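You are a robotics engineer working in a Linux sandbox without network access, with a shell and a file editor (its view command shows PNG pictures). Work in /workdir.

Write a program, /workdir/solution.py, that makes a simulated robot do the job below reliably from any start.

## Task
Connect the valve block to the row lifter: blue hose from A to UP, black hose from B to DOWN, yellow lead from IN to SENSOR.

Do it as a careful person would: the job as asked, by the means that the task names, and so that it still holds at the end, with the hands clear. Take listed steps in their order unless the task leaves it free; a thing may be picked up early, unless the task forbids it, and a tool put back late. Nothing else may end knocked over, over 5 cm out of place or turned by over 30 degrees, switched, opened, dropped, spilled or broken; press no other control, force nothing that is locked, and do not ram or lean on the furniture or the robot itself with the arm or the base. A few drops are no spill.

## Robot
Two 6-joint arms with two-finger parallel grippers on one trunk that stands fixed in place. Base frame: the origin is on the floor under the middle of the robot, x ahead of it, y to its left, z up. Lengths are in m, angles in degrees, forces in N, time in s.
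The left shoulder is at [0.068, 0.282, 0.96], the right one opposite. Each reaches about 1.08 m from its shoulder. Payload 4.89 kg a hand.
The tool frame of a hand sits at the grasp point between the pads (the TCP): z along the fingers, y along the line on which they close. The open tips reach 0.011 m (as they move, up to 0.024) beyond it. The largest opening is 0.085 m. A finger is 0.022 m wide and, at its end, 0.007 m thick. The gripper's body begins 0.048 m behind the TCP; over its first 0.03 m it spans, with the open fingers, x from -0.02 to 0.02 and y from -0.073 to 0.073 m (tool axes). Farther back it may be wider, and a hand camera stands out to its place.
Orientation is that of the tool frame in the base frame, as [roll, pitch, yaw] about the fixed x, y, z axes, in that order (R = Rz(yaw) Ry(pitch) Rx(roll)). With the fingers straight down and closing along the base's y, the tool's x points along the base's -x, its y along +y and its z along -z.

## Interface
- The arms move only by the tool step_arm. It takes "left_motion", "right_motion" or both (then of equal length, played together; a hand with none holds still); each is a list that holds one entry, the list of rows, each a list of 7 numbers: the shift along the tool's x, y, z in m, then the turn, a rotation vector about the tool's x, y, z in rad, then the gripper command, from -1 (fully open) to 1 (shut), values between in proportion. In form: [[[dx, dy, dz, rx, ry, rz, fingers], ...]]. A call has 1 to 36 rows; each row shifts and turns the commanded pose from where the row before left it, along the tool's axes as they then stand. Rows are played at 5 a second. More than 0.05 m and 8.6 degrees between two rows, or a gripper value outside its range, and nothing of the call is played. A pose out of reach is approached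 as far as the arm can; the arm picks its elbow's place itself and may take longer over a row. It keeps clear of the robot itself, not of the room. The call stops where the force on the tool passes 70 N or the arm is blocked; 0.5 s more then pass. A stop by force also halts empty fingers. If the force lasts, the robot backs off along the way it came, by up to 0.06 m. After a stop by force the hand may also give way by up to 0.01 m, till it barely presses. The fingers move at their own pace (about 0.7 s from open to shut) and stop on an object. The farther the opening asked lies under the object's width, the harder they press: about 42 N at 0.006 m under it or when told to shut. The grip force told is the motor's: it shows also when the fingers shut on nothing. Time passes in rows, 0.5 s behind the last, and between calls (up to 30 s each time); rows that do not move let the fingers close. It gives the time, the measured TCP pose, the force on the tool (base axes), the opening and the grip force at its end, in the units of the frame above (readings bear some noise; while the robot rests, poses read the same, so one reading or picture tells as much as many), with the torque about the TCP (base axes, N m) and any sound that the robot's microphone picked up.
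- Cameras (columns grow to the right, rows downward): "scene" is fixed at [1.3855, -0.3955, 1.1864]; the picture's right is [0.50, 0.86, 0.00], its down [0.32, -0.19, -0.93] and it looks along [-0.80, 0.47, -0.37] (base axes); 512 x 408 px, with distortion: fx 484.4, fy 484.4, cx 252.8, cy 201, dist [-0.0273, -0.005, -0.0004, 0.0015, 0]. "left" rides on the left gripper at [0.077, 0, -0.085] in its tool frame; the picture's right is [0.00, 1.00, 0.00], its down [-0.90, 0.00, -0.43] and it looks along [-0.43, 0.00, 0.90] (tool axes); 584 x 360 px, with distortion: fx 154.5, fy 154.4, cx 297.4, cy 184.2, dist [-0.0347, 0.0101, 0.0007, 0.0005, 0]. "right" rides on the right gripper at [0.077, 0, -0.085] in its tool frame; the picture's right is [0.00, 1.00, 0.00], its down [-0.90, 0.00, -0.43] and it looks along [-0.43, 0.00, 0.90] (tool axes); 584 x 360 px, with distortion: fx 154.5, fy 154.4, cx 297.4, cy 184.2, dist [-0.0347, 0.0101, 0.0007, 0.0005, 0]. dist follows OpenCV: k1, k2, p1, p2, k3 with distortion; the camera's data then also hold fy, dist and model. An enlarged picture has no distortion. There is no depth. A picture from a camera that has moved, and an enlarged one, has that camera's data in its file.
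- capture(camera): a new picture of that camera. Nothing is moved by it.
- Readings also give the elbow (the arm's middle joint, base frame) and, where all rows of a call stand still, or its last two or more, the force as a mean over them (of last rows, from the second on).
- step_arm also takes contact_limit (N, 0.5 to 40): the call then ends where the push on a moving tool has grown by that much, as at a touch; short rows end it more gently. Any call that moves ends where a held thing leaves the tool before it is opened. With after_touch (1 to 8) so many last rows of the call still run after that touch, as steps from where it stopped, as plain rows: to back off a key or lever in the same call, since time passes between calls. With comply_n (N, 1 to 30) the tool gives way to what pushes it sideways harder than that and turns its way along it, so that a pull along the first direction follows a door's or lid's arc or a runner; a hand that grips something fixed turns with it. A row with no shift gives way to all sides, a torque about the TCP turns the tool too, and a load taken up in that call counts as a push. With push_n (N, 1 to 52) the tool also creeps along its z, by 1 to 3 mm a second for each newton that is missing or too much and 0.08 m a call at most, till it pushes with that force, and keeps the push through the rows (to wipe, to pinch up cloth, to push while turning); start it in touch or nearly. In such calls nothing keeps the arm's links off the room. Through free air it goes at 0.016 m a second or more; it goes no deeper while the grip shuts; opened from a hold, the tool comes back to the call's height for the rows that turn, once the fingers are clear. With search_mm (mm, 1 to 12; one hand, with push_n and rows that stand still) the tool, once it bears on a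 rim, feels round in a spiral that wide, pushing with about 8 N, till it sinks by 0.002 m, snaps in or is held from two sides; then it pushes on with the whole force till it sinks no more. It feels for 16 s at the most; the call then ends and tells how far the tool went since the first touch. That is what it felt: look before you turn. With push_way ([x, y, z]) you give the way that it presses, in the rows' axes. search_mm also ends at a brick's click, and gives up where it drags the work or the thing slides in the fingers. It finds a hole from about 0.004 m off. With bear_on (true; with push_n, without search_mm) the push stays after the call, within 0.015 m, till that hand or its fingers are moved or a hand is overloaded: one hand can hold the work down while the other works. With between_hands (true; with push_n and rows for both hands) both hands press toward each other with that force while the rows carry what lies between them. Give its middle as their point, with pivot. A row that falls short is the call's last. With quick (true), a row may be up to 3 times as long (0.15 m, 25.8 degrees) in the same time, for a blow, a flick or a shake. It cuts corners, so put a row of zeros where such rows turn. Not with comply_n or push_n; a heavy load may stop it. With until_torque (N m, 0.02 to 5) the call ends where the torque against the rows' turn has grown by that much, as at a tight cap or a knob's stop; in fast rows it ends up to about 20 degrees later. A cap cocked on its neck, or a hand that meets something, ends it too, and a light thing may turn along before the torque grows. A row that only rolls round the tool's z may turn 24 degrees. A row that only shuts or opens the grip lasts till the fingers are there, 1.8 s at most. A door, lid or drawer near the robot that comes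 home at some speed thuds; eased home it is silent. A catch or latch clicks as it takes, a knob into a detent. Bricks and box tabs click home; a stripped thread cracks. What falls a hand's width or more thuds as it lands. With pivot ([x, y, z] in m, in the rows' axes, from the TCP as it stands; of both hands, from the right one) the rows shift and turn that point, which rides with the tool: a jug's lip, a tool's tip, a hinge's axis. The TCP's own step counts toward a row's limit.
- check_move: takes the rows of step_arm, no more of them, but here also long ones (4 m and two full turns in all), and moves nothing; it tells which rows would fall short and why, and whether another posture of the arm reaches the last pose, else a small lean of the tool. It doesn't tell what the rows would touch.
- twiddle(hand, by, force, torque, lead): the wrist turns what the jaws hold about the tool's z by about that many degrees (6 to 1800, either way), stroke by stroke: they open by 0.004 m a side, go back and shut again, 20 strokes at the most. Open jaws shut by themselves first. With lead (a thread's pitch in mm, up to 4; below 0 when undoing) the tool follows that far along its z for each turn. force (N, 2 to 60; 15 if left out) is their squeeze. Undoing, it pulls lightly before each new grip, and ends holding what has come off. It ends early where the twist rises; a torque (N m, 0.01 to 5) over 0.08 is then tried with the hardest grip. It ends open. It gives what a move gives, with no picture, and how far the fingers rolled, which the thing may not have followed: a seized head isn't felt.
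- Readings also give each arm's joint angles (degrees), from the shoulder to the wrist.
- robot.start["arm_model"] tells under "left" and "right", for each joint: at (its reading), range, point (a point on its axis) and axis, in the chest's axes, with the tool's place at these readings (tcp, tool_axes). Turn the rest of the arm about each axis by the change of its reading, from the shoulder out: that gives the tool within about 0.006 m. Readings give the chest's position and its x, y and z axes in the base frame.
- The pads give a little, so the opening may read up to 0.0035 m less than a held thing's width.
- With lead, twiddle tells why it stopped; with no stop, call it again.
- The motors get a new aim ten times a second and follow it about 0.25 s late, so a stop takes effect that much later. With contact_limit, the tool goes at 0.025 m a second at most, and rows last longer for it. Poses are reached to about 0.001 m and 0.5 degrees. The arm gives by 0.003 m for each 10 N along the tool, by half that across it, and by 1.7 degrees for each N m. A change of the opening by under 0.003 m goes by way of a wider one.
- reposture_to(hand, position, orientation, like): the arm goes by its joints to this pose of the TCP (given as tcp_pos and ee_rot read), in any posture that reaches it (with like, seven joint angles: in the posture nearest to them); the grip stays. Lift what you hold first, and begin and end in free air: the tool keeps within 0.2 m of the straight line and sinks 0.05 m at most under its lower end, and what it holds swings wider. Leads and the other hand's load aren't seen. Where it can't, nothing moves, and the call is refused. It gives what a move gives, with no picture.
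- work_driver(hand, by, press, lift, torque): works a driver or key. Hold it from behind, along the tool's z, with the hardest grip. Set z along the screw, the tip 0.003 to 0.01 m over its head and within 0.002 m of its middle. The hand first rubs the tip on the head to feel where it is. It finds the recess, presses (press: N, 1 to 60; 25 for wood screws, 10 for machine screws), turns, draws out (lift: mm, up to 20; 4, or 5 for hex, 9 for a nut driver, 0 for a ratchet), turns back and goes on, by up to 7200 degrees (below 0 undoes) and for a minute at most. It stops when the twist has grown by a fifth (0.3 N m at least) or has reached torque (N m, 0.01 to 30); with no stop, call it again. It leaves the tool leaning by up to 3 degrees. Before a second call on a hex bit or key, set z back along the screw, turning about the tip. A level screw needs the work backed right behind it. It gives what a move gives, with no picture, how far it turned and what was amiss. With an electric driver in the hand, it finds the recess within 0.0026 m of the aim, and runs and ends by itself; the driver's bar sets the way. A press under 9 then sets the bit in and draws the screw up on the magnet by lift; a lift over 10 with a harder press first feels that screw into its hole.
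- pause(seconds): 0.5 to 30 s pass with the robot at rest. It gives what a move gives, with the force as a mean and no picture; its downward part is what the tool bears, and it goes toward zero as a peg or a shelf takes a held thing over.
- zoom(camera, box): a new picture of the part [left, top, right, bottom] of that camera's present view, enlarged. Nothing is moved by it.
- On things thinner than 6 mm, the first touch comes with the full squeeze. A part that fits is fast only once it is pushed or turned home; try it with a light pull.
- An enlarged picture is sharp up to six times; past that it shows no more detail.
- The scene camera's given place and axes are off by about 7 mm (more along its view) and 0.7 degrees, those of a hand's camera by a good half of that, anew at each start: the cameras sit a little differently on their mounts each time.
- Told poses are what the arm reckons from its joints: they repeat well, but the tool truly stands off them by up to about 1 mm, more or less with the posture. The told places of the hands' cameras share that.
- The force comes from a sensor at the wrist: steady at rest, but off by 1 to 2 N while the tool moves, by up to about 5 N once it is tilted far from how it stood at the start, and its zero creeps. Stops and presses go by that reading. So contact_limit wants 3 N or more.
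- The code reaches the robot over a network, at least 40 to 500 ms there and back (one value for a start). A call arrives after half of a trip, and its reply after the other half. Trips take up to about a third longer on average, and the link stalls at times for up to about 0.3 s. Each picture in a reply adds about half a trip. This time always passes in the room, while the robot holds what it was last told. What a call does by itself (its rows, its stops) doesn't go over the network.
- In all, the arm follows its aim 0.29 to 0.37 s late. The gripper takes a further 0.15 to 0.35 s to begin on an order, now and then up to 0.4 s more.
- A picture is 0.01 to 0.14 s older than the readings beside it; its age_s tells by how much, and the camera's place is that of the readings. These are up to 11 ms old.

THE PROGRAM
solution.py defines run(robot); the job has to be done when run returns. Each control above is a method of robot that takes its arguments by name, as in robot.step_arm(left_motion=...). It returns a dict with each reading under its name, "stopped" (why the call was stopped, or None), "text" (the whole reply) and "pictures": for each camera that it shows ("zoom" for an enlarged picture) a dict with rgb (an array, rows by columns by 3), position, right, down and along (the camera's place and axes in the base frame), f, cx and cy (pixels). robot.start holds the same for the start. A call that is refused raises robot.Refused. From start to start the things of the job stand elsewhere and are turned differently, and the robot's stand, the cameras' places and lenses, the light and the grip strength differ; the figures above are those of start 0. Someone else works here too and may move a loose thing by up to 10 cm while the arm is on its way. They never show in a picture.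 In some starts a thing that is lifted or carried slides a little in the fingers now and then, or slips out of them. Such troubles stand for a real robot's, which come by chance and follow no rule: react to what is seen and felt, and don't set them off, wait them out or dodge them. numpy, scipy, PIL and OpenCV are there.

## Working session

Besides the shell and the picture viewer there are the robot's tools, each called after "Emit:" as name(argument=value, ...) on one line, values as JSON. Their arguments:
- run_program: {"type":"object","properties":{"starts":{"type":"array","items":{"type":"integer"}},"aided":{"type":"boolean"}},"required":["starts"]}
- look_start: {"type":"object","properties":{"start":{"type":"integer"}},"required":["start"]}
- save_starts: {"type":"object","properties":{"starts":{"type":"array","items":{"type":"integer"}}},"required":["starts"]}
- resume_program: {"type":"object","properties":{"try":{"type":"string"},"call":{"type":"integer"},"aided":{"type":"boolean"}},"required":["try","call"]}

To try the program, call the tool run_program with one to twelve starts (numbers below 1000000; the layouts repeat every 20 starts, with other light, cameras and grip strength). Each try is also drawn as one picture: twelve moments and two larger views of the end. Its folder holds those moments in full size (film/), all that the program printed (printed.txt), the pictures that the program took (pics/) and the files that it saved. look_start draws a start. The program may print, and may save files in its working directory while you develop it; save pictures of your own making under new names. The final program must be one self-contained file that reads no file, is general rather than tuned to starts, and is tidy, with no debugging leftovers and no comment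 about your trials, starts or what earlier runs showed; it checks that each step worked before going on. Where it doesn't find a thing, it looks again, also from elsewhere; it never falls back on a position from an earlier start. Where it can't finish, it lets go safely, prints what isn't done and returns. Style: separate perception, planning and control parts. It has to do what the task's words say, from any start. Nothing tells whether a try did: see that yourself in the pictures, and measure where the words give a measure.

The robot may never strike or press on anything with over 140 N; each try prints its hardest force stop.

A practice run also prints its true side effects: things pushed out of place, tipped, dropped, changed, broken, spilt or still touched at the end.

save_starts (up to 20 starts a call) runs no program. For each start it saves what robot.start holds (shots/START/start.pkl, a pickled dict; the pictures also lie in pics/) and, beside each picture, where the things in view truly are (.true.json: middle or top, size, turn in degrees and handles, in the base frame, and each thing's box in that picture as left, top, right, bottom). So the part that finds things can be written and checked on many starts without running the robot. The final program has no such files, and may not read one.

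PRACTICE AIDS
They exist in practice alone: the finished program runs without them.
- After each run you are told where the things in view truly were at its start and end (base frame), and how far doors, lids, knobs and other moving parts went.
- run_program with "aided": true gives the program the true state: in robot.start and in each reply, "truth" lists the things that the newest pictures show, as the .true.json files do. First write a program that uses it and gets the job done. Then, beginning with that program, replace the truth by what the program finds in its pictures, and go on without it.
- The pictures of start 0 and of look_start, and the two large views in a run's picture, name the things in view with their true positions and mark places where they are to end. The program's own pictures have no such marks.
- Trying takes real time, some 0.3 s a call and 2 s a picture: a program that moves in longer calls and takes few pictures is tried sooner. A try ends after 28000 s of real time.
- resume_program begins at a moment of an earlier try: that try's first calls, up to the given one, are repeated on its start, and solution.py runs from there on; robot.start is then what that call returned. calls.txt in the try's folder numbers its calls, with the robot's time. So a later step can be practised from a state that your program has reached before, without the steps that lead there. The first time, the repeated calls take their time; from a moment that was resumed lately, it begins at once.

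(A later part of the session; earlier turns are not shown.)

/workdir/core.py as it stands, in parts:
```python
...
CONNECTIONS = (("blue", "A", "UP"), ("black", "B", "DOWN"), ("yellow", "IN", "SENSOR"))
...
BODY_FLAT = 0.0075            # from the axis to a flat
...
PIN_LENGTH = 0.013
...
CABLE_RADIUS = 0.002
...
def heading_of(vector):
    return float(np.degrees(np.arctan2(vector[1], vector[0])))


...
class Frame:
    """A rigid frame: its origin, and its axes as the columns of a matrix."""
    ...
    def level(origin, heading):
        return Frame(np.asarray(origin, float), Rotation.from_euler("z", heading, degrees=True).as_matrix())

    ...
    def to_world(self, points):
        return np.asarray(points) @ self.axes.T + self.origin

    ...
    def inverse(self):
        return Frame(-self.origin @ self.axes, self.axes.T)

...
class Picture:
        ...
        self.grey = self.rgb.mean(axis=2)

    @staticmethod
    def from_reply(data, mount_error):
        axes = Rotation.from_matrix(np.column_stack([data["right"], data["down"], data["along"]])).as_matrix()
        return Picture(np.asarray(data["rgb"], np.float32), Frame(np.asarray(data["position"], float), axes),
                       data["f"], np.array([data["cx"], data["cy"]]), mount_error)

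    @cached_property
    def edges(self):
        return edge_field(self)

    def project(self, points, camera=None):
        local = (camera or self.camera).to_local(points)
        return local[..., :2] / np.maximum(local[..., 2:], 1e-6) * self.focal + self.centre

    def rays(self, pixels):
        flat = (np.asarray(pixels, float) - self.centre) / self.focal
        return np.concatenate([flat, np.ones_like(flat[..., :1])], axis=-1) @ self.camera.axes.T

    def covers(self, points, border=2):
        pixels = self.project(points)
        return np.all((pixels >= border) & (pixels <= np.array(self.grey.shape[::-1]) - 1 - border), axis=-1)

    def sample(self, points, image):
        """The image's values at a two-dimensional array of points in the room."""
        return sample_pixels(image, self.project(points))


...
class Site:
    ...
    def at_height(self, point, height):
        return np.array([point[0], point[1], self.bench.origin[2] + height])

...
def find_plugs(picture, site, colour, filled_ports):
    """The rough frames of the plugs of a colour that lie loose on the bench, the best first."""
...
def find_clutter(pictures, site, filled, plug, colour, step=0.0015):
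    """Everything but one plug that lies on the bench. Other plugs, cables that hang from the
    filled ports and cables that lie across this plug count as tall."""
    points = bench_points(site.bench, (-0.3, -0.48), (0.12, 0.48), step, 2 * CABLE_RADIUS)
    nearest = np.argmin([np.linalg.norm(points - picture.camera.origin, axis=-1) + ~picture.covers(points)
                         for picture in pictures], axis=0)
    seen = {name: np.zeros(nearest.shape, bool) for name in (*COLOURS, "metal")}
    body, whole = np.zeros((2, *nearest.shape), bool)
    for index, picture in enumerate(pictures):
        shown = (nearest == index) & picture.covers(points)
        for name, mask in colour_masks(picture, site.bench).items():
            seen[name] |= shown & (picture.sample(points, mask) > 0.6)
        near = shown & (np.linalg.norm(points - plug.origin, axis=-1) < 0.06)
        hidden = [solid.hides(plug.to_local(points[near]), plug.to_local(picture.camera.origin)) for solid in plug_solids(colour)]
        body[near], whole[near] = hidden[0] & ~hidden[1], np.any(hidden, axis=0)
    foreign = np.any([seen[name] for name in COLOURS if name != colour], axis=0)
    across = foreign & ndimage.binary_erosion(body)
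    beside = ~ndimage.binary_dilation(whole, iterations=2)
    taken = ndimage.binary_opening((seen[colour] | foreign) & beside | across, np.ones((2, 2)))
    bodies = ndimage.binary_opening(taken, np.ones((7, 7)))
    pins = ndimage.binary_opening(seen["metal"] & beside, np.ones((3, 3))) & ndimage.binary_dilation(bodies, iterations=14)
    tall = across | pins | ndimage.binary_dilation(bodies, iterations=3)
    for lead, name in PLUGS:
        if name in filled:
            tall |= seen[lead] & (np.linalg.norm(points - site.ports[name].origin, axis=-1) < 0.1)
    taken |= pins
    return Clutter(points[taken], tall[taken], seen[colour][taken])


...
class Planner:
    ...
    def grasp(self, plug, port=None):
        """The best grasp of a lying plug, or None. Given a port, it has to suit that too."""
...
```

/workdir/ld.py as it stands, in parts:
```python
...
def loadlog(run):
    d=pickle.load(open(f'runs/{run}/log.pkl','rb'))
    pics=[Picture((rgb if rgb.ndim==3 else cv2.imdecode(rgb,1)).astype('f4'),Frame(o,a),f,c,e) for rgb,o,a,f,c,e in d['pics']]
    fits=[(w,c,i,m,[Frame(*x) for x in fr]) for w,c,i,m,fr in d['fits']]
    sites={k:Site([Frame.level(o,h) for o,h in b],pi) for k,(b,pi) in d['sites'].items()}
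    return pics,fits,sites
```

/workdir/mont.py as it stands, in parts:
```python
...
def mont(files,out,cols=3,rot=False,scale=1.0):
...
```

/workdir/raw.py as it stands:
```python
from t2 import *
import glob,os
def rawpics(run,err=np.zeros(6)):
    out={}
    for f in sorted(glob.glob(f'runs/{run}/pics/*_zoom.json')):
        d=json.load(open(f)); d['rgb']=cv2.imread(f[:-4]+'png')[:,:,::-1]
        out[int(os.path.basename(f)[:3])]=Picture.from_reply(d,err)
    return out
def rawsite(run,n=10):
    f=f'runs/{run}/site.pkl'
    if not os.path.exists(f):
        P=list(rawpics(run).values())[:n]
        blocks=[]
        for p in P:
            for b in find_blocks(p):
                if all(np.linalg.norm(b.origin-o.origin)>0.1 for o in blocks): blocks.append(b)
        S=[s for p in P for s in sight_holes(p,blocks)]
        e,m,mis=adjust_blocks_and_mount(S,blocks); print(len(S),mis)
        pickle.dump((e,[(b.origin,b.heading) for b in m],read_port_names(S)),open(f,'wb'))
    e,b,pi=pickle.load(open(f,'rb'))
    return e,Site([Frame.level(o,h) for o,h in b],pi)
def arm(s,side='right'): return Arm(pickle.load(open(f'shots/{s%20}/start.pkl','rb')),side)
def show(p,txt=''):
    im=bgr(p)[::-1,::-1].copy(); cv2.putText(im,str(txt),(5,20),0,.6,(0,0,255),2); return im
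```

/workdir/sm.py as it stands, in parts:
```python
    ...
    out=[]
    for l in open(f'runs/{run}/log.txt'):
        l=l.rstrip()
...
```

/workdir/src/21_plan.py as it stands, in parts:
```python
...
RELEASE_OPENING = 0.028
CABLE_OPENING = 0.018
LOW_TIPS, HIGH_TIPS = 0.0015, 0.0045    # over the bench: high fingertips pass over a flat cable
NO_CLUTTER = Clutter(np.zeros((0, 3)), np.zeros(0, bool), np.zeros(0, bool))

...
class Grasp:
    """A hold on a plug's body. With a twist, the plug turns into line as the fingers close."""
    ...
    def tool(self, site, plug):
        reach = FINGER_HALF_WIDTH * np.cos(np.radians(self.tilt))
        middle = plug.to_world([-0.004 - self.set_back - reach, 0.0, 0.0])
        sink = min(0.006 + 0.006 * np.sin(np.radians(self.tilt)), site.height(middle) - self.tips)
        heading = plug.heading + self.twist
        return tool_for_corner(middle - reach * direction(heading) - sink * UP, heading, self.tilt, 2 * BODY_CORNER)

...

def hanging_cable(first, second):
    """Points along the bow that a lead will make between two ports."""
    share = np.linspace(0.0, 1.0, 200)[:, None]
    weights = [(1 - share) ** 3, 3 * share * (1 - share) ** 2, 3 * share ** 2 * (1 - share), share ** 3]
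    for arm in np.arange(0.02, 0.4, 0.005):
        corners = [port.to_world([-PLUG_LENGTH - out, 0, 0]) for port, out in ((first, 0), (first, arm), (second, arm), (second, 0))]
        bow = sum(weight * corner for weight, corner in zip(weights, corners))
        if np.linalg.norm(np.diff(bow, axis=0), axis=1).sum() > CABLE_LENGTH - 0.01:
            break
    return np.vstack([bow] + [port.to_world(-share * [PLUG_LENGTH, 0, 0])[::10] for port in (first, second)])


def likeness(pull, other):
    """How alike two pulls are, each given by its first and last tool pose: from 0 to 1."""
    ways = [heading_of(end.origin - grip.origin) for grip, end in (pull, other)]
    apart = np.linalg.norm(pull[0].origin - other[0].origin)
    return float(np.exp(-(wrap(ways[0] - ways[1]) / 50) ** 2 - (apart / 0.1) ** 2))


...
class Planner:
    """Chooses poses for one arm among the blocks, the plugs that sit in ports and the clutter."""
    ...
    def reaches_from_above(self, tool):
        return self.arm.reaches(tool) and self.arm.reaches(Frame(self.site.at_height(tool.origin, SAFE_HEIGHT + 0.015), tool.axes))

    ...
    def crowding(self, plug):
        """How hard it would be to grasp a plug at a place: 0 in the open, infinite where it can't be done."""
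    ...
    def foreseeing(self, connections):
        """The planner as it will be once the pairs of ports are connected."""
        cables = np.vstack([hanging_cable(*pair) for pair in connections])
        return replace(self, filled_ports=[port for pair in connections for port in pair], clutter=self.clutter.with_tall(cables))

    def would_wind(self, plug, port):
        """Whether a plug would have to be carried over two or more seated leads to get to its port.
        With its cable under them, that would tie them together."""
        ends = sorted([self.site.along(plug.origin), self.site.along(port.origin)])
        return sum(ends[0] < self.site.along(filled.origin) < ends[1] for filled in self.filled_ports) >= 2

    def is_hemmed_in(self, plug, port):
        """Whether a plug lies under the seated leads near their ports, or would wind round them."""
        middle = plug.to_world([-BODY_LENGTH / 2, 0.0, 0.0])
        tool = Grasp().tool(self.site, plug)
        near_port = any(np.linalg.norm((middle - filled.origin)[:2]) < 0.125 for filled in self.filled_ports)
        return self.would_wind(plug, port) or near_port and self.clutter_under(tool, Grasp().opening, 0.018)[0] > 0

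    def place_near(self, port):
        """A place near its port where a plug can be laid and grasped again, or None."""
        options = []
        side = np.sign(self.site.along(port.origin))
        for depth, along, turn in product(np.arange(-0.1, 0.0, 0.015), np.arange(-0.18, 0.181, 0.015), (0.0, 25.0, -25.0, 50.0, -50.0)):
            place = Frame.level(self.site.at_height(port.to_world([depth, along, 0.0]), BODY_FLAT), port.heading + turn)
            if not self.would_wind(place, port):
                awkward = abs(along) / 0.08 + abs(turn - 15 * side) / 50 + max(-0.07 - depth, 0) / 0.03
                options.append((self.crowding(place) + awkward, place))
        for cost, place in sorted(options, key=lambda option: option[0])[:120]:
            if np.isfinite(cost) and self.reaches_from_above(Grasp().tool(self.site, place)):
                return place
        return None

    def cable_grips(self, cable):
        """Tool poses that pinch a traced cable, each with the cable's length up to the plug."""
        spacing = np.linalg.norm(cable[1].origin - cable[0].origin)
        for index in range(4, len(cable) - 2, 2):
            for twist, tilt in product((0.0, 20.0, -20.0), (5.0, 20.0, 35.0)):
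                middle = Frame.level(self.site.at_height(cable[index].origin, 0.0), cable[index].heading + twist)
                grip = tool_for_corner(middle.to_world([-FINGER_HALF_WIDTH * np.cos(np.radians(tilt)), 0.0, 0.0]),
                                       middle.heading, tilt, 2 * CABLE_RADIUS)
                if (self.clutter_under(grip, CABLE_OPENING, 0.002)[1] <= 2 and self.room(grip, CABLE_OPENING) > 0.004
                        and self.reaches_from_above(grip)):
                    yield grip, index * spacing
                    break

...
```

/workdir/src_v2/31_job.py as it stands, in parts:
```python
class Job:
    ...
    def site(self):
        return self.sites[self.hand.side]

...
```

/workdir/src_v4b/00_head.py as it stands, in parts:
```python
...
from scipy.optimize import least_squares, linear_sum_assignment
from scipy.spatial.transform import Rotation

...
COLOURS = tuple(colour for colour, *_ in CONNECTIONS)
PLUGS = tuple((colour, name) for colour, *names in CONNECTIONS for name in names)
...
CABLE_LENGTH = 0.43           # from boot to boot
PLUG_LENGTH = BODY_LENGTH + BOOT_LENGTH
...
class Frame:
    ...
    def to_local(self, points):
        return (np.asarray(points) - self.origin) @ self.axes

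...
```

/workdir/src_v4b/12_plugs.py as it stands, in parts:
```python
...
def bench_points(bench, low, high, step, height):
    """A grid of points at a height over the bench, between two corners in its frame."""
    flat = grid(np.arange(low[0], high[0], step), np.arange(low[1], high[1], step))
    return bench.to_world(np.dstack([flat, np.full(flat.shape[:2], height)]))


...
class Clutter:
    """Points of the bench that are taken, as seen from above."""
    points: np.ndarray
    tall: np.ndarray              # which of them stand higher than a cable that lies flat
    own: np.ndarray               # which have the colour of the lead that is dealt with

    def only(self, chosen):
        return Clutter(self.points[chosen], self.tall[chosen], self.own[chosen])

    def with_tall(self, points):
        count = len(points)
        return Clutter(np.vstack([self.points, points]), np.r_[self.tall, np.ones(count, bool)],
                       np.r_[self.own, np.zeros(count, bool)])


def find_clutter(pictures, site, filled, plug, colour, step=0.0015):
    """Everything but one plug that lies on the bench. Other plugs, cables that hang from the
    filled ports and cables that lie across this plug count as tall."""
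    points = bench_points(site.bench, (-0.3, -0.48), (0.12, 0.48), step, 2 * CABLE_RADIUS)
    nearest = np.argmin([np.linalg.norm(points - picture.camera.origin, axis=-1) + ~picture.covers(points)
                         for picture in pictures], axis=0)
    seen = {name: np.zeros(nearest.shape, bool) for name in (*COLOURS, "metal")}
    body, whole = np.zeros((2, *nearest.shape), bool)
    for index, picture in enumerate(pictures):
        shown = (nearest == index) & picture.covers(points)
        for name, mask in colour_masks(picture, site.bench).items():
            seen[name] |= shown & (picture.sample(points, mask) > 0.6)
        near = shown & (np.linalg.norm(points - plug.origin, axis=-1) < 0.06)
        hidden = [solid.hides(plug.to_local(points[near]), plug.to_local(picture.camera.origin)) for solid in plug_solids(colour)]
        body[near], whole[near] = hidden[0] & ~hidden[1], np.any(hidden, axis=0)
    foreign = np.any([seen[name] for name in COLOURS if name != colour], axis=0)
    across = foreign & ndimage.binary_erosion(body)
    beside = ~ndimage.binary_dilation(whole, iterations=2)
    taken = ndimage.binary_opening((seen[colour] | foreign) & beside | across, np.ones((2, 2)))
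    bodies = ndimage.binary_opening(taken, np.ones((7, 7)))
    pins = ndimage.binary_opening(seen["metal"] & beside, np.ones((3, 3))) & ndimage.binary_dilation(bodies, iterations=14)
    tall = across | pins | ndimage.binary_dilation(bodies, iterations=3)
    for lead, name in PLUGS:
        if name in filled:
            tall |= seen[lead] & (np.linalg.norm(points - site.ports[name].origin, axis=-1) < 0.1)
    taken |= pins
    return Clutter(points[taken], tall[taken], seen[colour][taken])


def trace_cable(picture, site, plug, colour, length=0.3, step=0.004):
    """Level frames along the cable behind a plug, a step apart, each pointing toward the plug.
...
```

View /workdir/v/a.png

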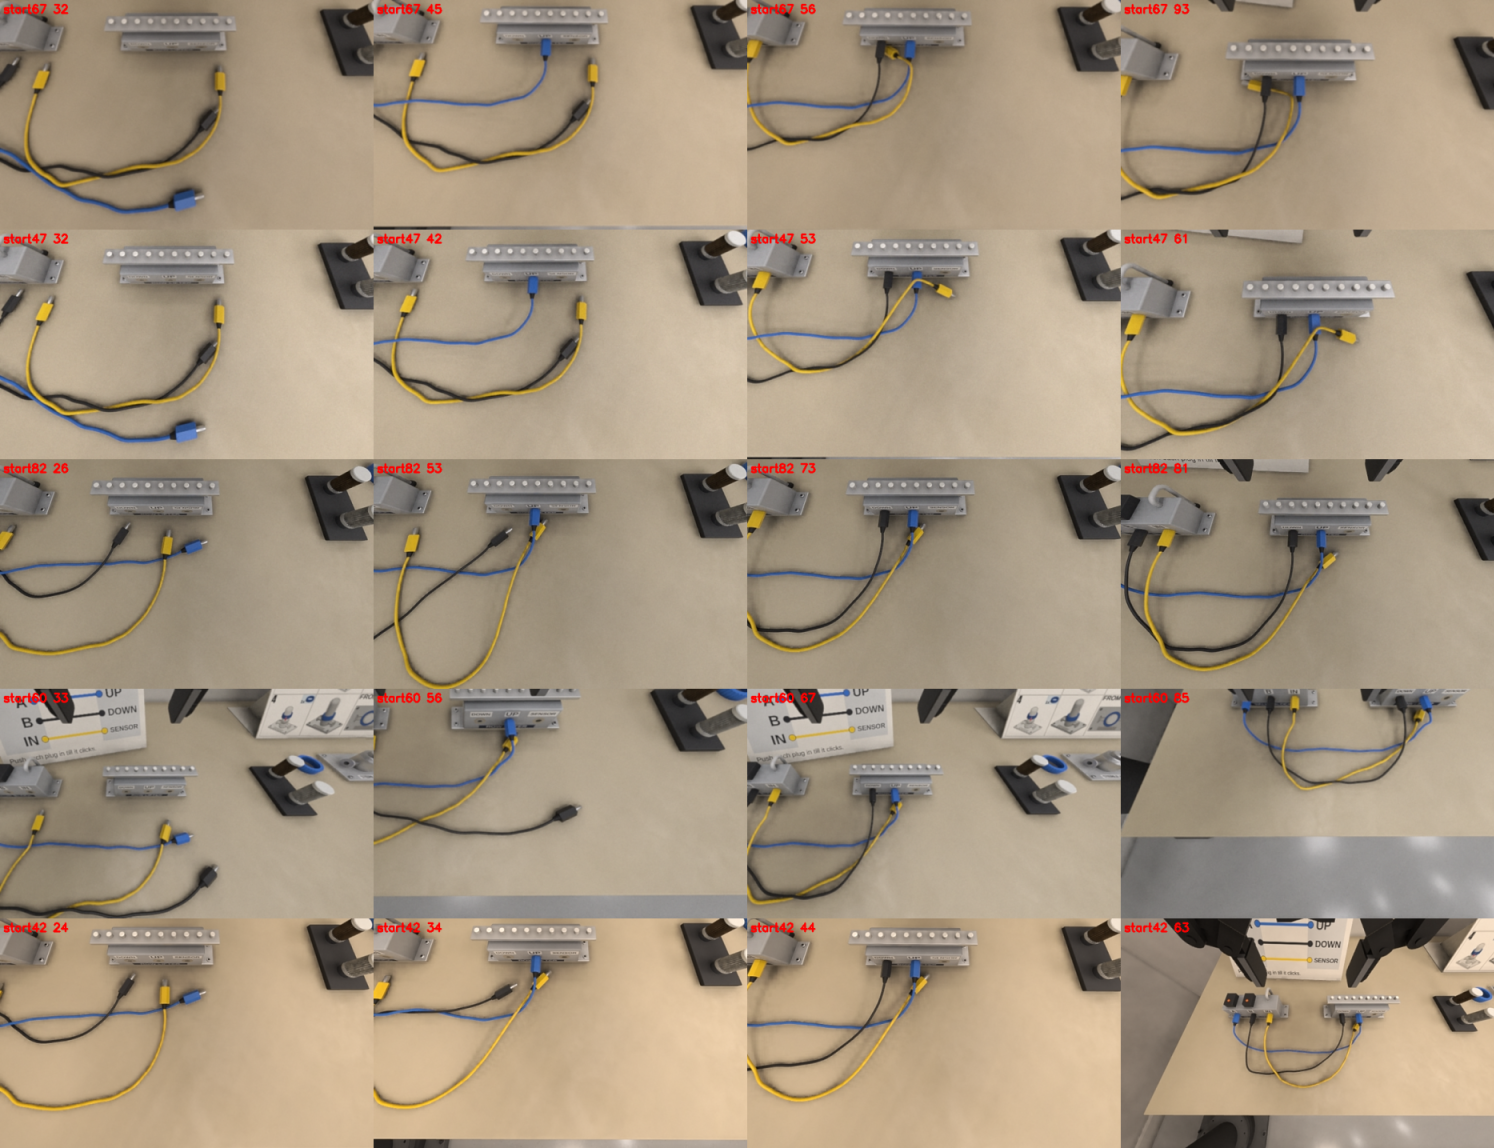

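```bash
cd /workdir && rm -rf src_v4c && cp -r src src_v4c && cat > edit.py <<'E'
def sub(p,pairs):
    s=open(p).read()
    for a,b in pairs:
        assert s.count(a)==1,(p,a,s.count(a))
        s=s.replace(a,b)
    open(p,'w').write(s)
E
python3 - <<'E'
from edit import sub
import re
s=open('src/21_plan.py').read()
old=s[s.index('    def place_near(self, port):'):s.index('    def cable_grips(self, cable):')]
sub('src/21_plan.py',[
(old,'''    def place_near(self, port, earlier=()):
        """A place near its port where a plug can be laid and grasped again, or None. It keeps off
        the loose plugs that will be lifted earlier."""
        options = []
        cable_middle = self.site.bench.to_world([-0.24, 0.0, 0.0])
        for depth, along in product(np.arange(-0.175, 0.0, 0.015), np.arange(-0.18, 0.181, 0.015)):
            spot = self.site.at_height(port.to_world([depth, along, 0.0]), BODY_FLAT)
            for turn in (0.0, 25.0, -25.0, 50.0, -50.0):
                place = Frame.level(spot, heading_of(spot - cable_middle) + turn)
                if not self.would_wind(place, port):
                    awkward = abs(along) / 0.08 + abs(turn) / 50 + max(-0.07 - depth, 0) / 0.08
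                    options.append((self.crowding(place) + awkward + 4 * overlap(place, earlier), place))
        for cost, place in sorted(options, key=lambda option: option[0])[:150]:
            if np.isfinite(cost) and self.reaches_from_above(Grasp().tool(self.site, place)):
                return place
        return None

'''),
('''def likeness(pull, other):''','''def overlap(plug, others):
    """How closely a plug and the first stretch of its cable lie to those of others: 0 when clear,
    1 when across. A plug that is lifted takes along what lies across it there."""
    stretch = np.arange(-0.13, PIN_LENGTH, 0.005)[:, None] * [1.0, 0.0, 0.0]
    gaps = [np.linalg.norm(plug.to_world(stretch)[:, None] - other.to_world(stretch), axis=-1).min() for other in others]
    return max(1 - min(gaps, default=np.inf) / 0.045, 0.0)


def likeness(pull, other):'''),
])
E
./build.sh d_log.py
cat > t23.py <<'E'
from raw import *
import re,sys,time
ims=[]
for run in sys.argv[1:]:
    run=run.replace('s','_start'); pics,fits,sites=loadlog(run); site=sites['right']; A=arm(int(run.split('start')[1]))
    L=open(f'runs/{run}/log.txt').read().split('\n')
    # the third-last..last 'find yellow' triple before the second is_hemmed_in
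    ids=[];n=0;last=[]
    for l in L:
        m=re.match(r'   find yellow pic (\d+)',l)
        if m: ids.append(int(m[1]))
        if 'is_hemmed_in' in l:
            n+=1; last=ids[-3:]
            if any(site.along(p.origin)<0 for i in last for p in find_plugs(pics[i],site,'yellow',[])) and n>=2: break
    P=[pics[i] for i in last]; port=site.ports['SENSOR']
    R=[p for q in P for p in find_plugs(q,site,'yellow',[]) if site.along(p.origin)<0]
    if not R: continue
    plug=R[0]
    pairs=[[site.ports[e] for e in ends] for _,*ends in CONNECTIONS[:2]]
    loose=[p for q in P for c in ('blue','black') for p in find_plugs(q,site,c,[])]
    pl=Planner(A,site,[],find_clutter(P,site,set(),plug,'yellow')).foreseeing(pairs)
    t=time.time(); place=pl.place_near(port,loose); t=time.time()-t
    hem=Planner(A,site,[]).foreseeing(pairs).is_hemmed_in(plug,port); ov=overlap(plug,loose)
    q=P[2]; im=bgr(q).copy()
    if place:
        a=q.project(place.to_world([[0.013,0,0],[-0.036,0,0],[-0.13,0,0]])).astype(int)
        cv2.line(im,tuple(a[0].tolist()),tuple(a[1].tolist()),(0,0,255),6); cv2.line(im,tuple(a[1].tolist()),tuple(a[2].tolist()),(0,0,255),1)
    for pr in pairs:
        cv2.polylines(im,[q.project(hanging_cable(*pr)[:200]).astype(np.int32)],False,(0,200,0),1)
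    im=im[::-1,::-1].copy(); cv2.putText(im,f'{run[4:]} hem={int(hem)} ov={ov:.1f} new={overlap(place,loose) if place else -1:.1f} {t:.0f}s',(5,24),0,.8,(0,0,255),2); ims.append(im)
mont(ims,'v/a.png',4,scale=0.62)
E
python3 t23.py 019s60 016s21 019s82 019s63 016s24 018s45 016s26 019s67 018s48 019s89 019s92 019s75 019s77
```

```text
(no output)
```

View /workdir/v/a.png

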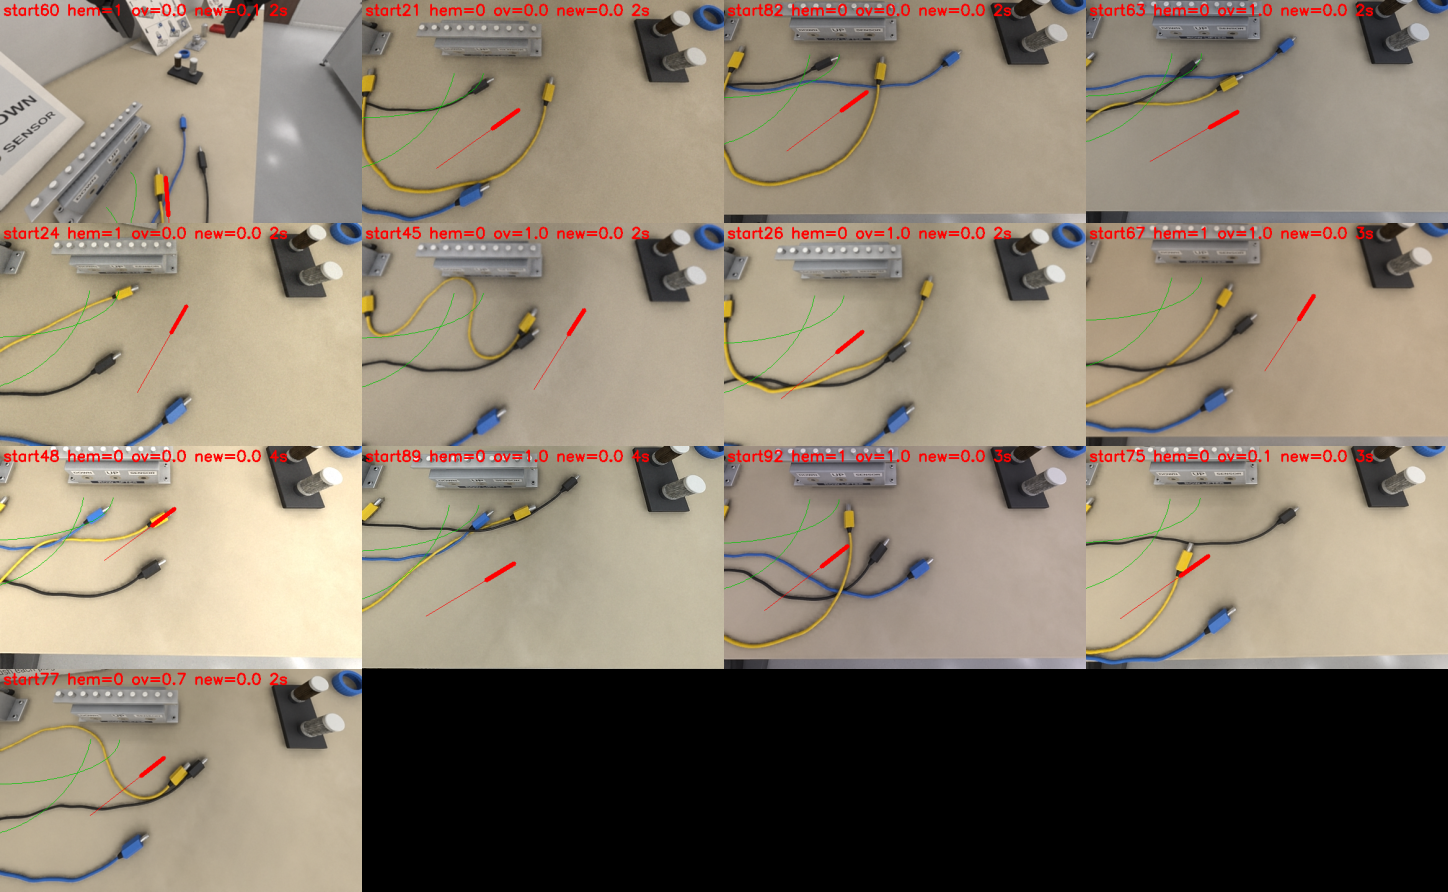

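```bash
cd /workdir && python3 - <<'E'
from edit import sub
s=open('src/21_plan.py').read()
old=s[s.index('    def place_near(self, port, earlier=()):'):s.index('    def cable_grips(self, cable):')]
old2=s[s.index('def overlap(plug, others):'):s.index('def likeness(pull, other):')]
sub('src/21_plan.py',[
(old,'''    def place_near(self, port):
        """A place near its port where a plug can be laid and grasped again, or None. Its cable should
        not cross a loose lead close behind it, since that lead would take it along when lifted."""
        clutter, options = self.clutter, []
        middle = clutter.points[clutter.own].mean(axis=0) if clutter.own.any() else self.site.bench.to_world([-0.15, 0.0, 0.0])
        loose = KDTree(clutter.points[clutter.loose])
        outward = self.site.bench.to_world([-0.24, 0.0, 0.0])
        for depth, along in product(np.arange(-0.175, 0.0, 0.015), np.arange(-0.18, 0.181, 0.015)):
            spot = self.site.at_height(port.to_world([depth, along, 0.0]), BODY_FLAT)
            for turn in (0.0, 25.0, -25.0, 50.0, -50.0):
                place = Frame.level(spot, heading_of(spot - outward) + turn)
                if not self.would_wind(place, port):
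                    cable = bezier([spot, place.to_world([-0.12, 0.0, 0.0]), middle], 60)
                    behind = np.linalg.norm(cable - spot, axis=1)[loose.query(cable)[0] < 0.012].min(initial=0.24)
                    awkward = abs(along) / 0.08 + abs(turn) / 50 + max(-0.07 - depth, 0) / 0.08
                    options.append((self.crowding(place) + awkward + (0.24 - behind) / 0.04, place))
        for cost, place in sorted(options, key=lambda option: option[0])[:150]:
            if np.isfinite(cost) and self.reaches_from_above(Grasp().tool(self.site, place)):
                return place
        return None

'''),
(old2,''),
('''def hanging_cable(first, second):
    """Points along the bow that a lead will make between two ports."""
    share = np.linspace(0.0, 1.0, 200)[:, None]
    weights = [(1 - share) ** 3, 3 * share * (1 - share) ** 2, 3 * share ** 2 * (1 - share), share ** 3]
    for arm in np.arange(0.02, 0.4, 0.005):
        corners = [port.to_world([-PLUG_LENGTH - out, 0, 0]) for port, out in ((first, 0), (first, arm), (second, arm), (second, 0))]
        bow = sum(weight * corner for weight, corner in zip(weights, corners))
        if np.linalg.norm(np.diff(bow, axis=0), axis=1).sum() > CABLE_LENGTH - 0.01:
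            break
    return np.vstack([bow] + [port.to_world(-share * [PLUG_LENGTH, 0, 0])[::10] for port in (first, second)])
''','''def bezier(corners, count):
    """Points along the smooth curve that some corners span."""
    share = np.linspace(0.0, 1.0, count)[:, None]
    while len(corners) > 1:
        corners = [(1 - share) * first + share * second for first, second in zip(corners, corners[1:])]
    return corners[0]


def hanging_cable(first, second):
    """Points along the bow that a lead will make between two ports."""
    for arm in np.arange(0.02, 0.4, 0.005):
        bow = bezier([port.to_world([-PLUG_LENGTH - out, 0, 0])
                      for port, out in ((first, 0), (first, arm), (second, arm), (second, 0))], 200)
        if np.linalg.norm(np.diff(bow, axis=0), axis=1).sum() > CABLE_LENGTH - 0.01:
            break
    return np.vstack([bow] + [np.linspace(port.origin, port.to_world([-PLUG_LENGTH, 0, 0]), 20) for port in (first, second)])
'''),
('NO_CLUTTER = Clutter(np.zeros((0, 3)), np.zeros(0, bool), np.zeros(0, bool))','NO_CLUTTER = Clutter(np.zeros((0, 3)), *np.zeros((3, 0), bool))'),
])
sub('src/12_plugs.py',[
('''is dealt with

    def only(self, chosen):
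        return Clutter(self.points[chosen], self.tall[chosen], self.own[chosen])

    def with_tall(self, points):
        count = len(points)
        return Clutter(np.vstack([self.points, points]), np.r_[self.tall, np.ones(count, bool)],
                       np.r_[self.own, np.zeros(count, bool)])
''','''is dealt with
    loose: np.ndarray             # which belong to a lead that is yet to be connected before it

    def only(self, chosen):
        return Clutter(self.points[chosen], self.tall[chosen], self.own[chosen], self.loose[chosen])

    def with_tall(self, points):
        none = np.zeros(len(points), bool)
        return Clutter(np.vstack([self.points, points]), np.r_[self.tall, ~none], np.r_[self.own, none], np.r_[self.loose, none])
'''),
('''    for lead, name in PLUGS:
        if name in filled:
            tall |= seen[lead] & (np.linalg.norm(points - site.ports[name].origin, axis=-1) < 0.1)
    taken |= pins
    return Clutter(points[taken], tall[taken], seen[colour][taken])
''','''    loose = np.zeros_like(taken)
    for lead, name in PLUGS:
        if name in filled:
            tall |= seen[lead] & (np.linalg.norm(points - site.ports[name].origin, axis=-1) < 0.1)
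        elif COLOURS.index(lead) < COLOURS.index(colour):
            loose |= seen[lead]
    taken |= pins
    return Clutter(points[taken], tall[taken], seen[colour][taken], loose[taken])
''')])
sub('src/00_head.py',[('from scipy.spatial.transform','from scipy.spatial import KDTree\nfrom scipy.spatial.transform')])
E
./build.sh d_log.py
cat > t23.py <<'E'
from raw import *
import re,sys,time
ims=[]
for run in sys.argv[2:]:
    run=run.replace('s','_start'); pics,fits,sites=loadlog(run); site=sites['right']; A=arm(int(run.split('start')[1]))
    L=open(f'runs/{run}/log.txt').read().split('\n')
    ids=[];n=0;last=[]; name=sys.argv[1]; side=-1 if name=='SENSOR' else 1
    for l in L:
        m=re.match(r'   find yellow pic (\d+)',l)
        if m: ids.append(int(m[1]))
        if 'is_hemmed_in' in l:
            n+=1; last=ids[-3:]
            if n>=(2 if side<0 else 1): break
    P=[pics[i] for i in last]; port=site.ports[name]
    R=[p for q in P for p in find_plugs(q,site,'yellow',[]) if side*site.along(p.origin)>0]
    if not R: continue
    plug=R[0]
    pairs=[[site.ports[e] for e in ends] for _,*ends in CONNECTIONS[:2]]
    pl=Planner(A,site,[],find_clutter(P,site,set(),plug,'yellow')).foreseeing(pairs)
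    t=time.time(); place=pl.place_near(port); t=time.time()-t
    hem=Planner(A,site,[]).foreseeing(pairs).is_hemmed_in(plug,port)
    G=bench_points(site.bench,(-0.3,-0.38),(0.03,0.38),0.0014,0.003)[::-1,::-1].transpose(1,0,2)
    near=np.argmin([np.linalg.norm(G-q.camera.origin,axis=-1)+~q.covers(G) for q in P],axis=0)
    im=np.choose(near[...,None],[q.sample(G,q.rgb) for q in P]).astype('u1')[:,:,::-1].copy()
    px=lambda w:(np.array([0.38,0.03])-site.bench.to_local(w)[...,[1,0]])/0.0014
    if place:
        a=px(place.to_world([[0.013,0,0],[-0.036,0,0]])).astype(int)
        cv2.line(im,tuple(a[0].tolist()),tuple(a[1].tolist()),(0,0,255),6)
        cv2.polylines(im,[px(bezier([place.origin,place.to_world([-.12,0,0]),pl.clutter.points[pl.clutter.own].mean(0)],30)).astype(np.int32)],False,(0,0,255),1)
    for pr in pairs: cv2.polylines(im,[px(hanging_cable(*pr)[:200]).astype(np.int32)],False,(0,200,0),1)
    cv2.putText(im,f'{run[4:]} hem={int(hem)} {t:.0f}s',(5,230),0,.7,(0,0,255),2); ims.append(im)
mont(ims,'v/a.png',3,scale=0.8)
E
python3 t23.py SENSOR 019s60 018s42 018s43 016s24 019s67 019s89 019s92 018s72 018s55
```

```text
(no output)
```

View /workdir/v/a.png

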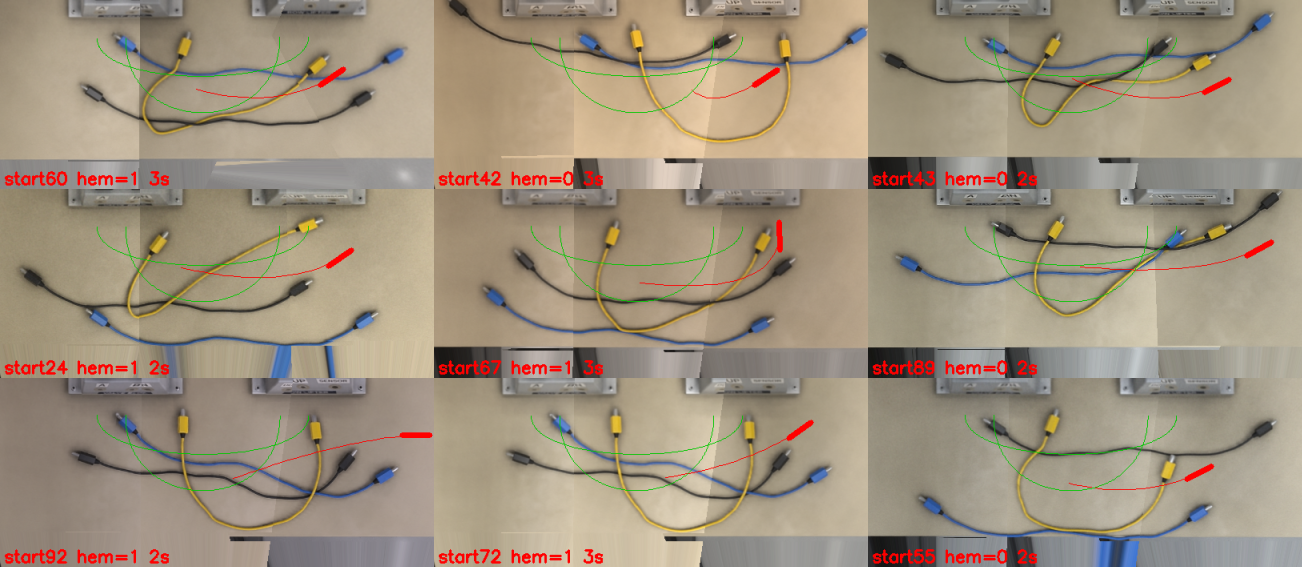

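```bash
cd /workdir && python3 - <<'E'
from edit import sub
s=open('src/21_plan.py').read()
old=s[s.index('    def place_near(self, port):'):s.index('    def cable_grips(self, cable):')]
sub('src/21_plan.py',[
(old,'''    def tangling(self, cable):
        """The cost of a cable, given as points from its plug on, for crossing a lead that will be
        lifted first and would take the plug along. The nearer to the plug, the higher."""
        lengths = np.linalg.norm(np.diff(cable, axis=0, prepend=cable[:1]), axis=1).cumsum()
        crossed = self.clutter.loose_points.query(cable)[0] < 0.01
        return (NEAR_STRETCH - lengths[crossed].min(initial=NEAR_STRETCH)) / 0.03

    def place_near(self, port, cable_at, highest_cost=np.inf):
        """A place near its port where a plug can be laid and grasped again, or None. Beyond its
        first stretch the cable will stay at a given point."""
        options = []
        front = self.site.bench.to_world([-0.24, 0.0, 0.0])
        for depth, along in product(np.arange(-0.205, 0.0, 0.015), np.arange(-0.18, 0.181, 0.015)):
            spot = self.site.at_height(port.to_world([depth, along, 0.0]), BODY_FLAT)
            for turn in (0.0, 25.0, -25.0, 50.0, -50.0):
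                place = Frame.level(spot, heading_of(spot - front) + turn)
                if not self.would_wind(place, port) and np.linalg.norm(spot - cable_at) < NEAR_STRETCH + 0.06:
                    awkward = abs(along) / 0.08 + abs(turn) / 50 + max(-0.07 - depth, 0) / 0.08
                    cable = bezier([spot, place.to_world([-0.1, 0.0, 0.0]), cable_at], 50)
                    options.append((self.crowding(place) + self.tangling(cable) + awkward, place))
        for cost, place in sorted(options, key=lambda option: option[0])[:200]:
            if cost < highest_cost and self.reaches_from_above(Grasp().tool(self.site, place)):
                return place
        return None

'''),
('LOW_TIPS, HIGH','NEAR_STRETCH = 0.18                     # of a cable, which moves along with its plug\nLOW_TIPS, HIGH') if False else
('CABLE_OPENING = 0.018\n','CABLE_OPENING = 0.018\nNEAR_STRETCH = 0.18                     # of a cable: so much moves along when its plug is laid aside\n'),
])
sub('src/12_plugs.py',[
('''    def only(self, chosen):''','''    @cached_property
    def loose_points(self):
        return KDTree(self.points[self.loose])

    def only(self, chosen):''')])
E
./build.sh d_log.py
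python3 - <<'E'
s=open('/workdir/t23.py').read()
s=s.replace("t=time.time(); place=pl.place_near(port); t=time.time()-t","""q=min(P,key=lambda q:np.linalg.norm(q.camera.origin-plug.to_world([-0.08,0,0])))
    cab=np.array([f.origin for f in trace_cable(q,site,plug,'yellow',NEAR_STRETCH)]); tg=pl.tangling(cab)
    hem=Planner(A,site,[]).foreseeing(pairs).is_hemmed_in(plug,port)
    t=time.time(); place=pl.place_near(port,cab[-1],np.inf if hem else tg-1); t=time.time()-t""")
s=s.replace("pl.clutter.points[pl.clutter.own].mean(0)","cab[-1]").replace("[-.12,0,0]","[-.1,0,0]").replace("{t:.0f}s","tg={tg:.1f} {t:.0f}s")
s=s.replace("    for pr in pairs:","    cv2.polylines(im,[px(cab).astype(np.int32)],False,(255,0,255),1)\n    for pr in pairs:")
open('/workdir/t23.py','w').write(s)
E
python3 t23.py SENSOR 019s60 018s40 018s42 018s43 016s24 019s67 019s89 019s92 018s55 018s45 016s26 019s77
```

```text
(no output)
```

View /workdir/v/a.png

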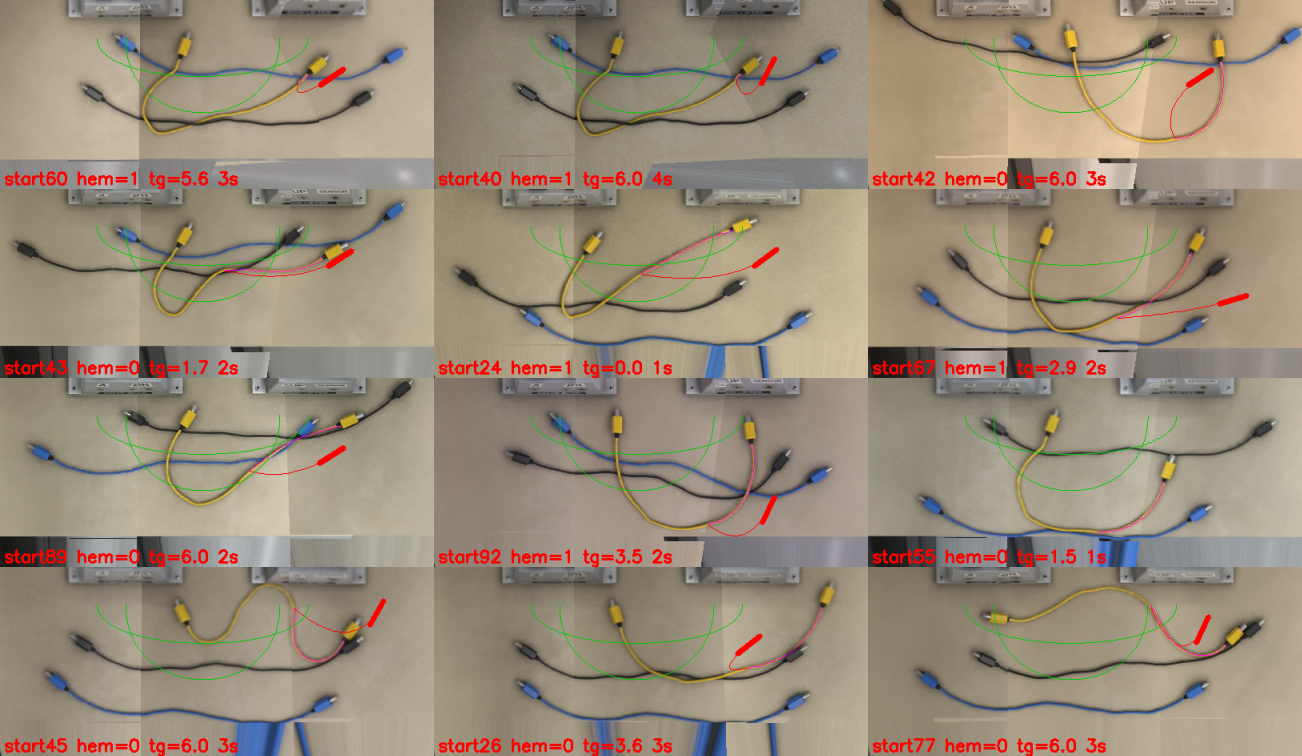

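```bash
cd /workdir && cat > t24.py <<'E'
from raw import *
pics,fits,sites=loadlog('018_start40'); site=sites['right']; A=arm(0)
P=pics[15:18]; plug=find_plugs(P[1],site,'yellow',[]); plug=[p for p in plug if site.along(p.origin)<0][0]
cl=find_clutter(P,site,set(),plug,'yellow')
im=np.full((240,545,3),200,'u1')
px=lambda w:((np.array([0.38,0.03])-site.bench.to_local(w)[...,[1,0]])/0.0014).astype(int)
for m,c in ((~cl.own,(0,0,0)),(cl.own,(0,160,255)),(cl.loose,(255,0,0)),(cl.tall,(0,0,255))):
    for p in px(cl.points[m]): cv2.circle(im,tuple(p.tolist()),1,c,-1)
pairs=[[site.ports[e] for e in ends] for _,*ends in CONNECTIONS[:2]]
pl=Planner(A,site,[],cl).foreseeing(pairs); port=site.ports['SENSOR']
cab=np.array([f.origin for f in trace_cable(P[1],site,plug,'yellow',NEAR_STRETCH)])
for limit in (np.inf,):
    place=pl.place_near(port,cab[-1],limit); b=site.bench.inverse()@place; print(b.origin,b.heading,pl.crowding(place))
    a=px(place.to_world([[0.013,0,0],[-0.036,0,0]])); cv2.line(im,tuple(a[0].tolist()),tuple(a[1].tolist()),(0,160,0),5)
mont([cv2.resize(im,(584,360))]+[show(p) for p in P[1:]],'v/a.png',3,scale=0.8)
E
python3 t24.py
```

```text
[-0.09945425 -0.20995574  0.0075    ] -56.201387165235396 0.0
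```

View /workdir/v/a.png

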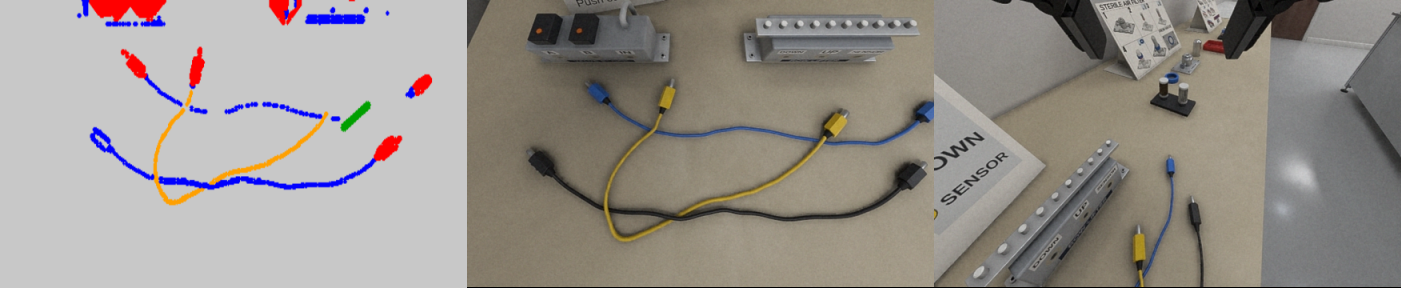

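```bash
cd /workdir && cp core.py core_prev.py && python3 - <<'E'
from edit import sub
sub('src/12_plugs.py',[
('''            seen[name] |= shown & (picture.sample(points, mask) > 0.6)
''','''            seen[name] |= shown & (picture.sample(points, mask) > (0.25 if name == "blue" else 0.6))
'''),
('''    taken = ndimage.binary_opening((seen[colour] | foreign) & beside | across, np.ones((2, 2)))
''','''    taken = ndimage.binary_opening((seen[colour] | foreign) & beside | across, np.ones((2, 2))) | seen["blue"] & beside
''')])
s=open('src/21_plan.py').read()
sub('src/21_plan.py',[
('''    def tangling(self, cable):
        """The cost of a cable, given as points from its plug on, for crossing a lead that will be
        lifted first and would take the plug along. The nearer to the plug, the higher."""''','''    def tangling(self, cable, margin=0.0):
        """The cost of a cable, given as points from its plug on, for crossing a lead that will be
        lifted first and would take the plug along. The nearer to the plug, the higher."""'''),
('query(cable)[0] < 0.01','query(cable)[0] < 2 * CABLE_RADIUS + margin'),
('self.tangling(cable) + awkward','self.tangling(cable, 0.008) + awkward'),
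])
E
./build.sh d_log.py; python3 t24.py; cat > t25.py <<'E'
from raw import *
import re,sys,core_prev,core
n=d=0
for run in sys.argv[1:]:
    pics,fits,sites=loadlog(run); site=sites['right']; A=arm(int(run.split('start')[1]))
    filled=set(); cur=None; k=0
    insp=[f for f in fits if f[0]=='inspect']
    for l in open(f'runs/{run}/log.txt'):
        if l.startswith('PLUG_IN'): cur=l.split("'")[3]
        if '-> plug_in True' in l: filled.add(cur)
        if l.startswith('   fit inspect'):
            f=insp[k]; k+=1
            if f[3]<0.37: continue
            plug=Frame(*f[4][2]); R=[]
            for M in (core_prev,core):
                cl=M.find_clutter([pics[f[2]]],site,filled,plug,f[1])
                R.append(Planner(A,site,[site.ports[x] for x in filled],Clutter(cl.points,cl.tall,cl.own,cl.loose)).grasp(plug))
            n+=1
            if R[0]!=R[1]: d+=1; print(run,f[2],f[1],[r and tuple(vars(r).values()) for r in R])
print(n,d)
E
python3 t25.py $(ls runs | grep -E '^019_')
```

```text
[-0.14445317 -0.1949525   0.0075    ] -88.8903802513743 0.2Traceback (most recent call last):
  File "/workdir/t25.py", line 14, in <module>
    plug=Frame(*f[4][2]); R=[]
TypeError: core.Frame() argument after * must be an iterable, not Frame
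```

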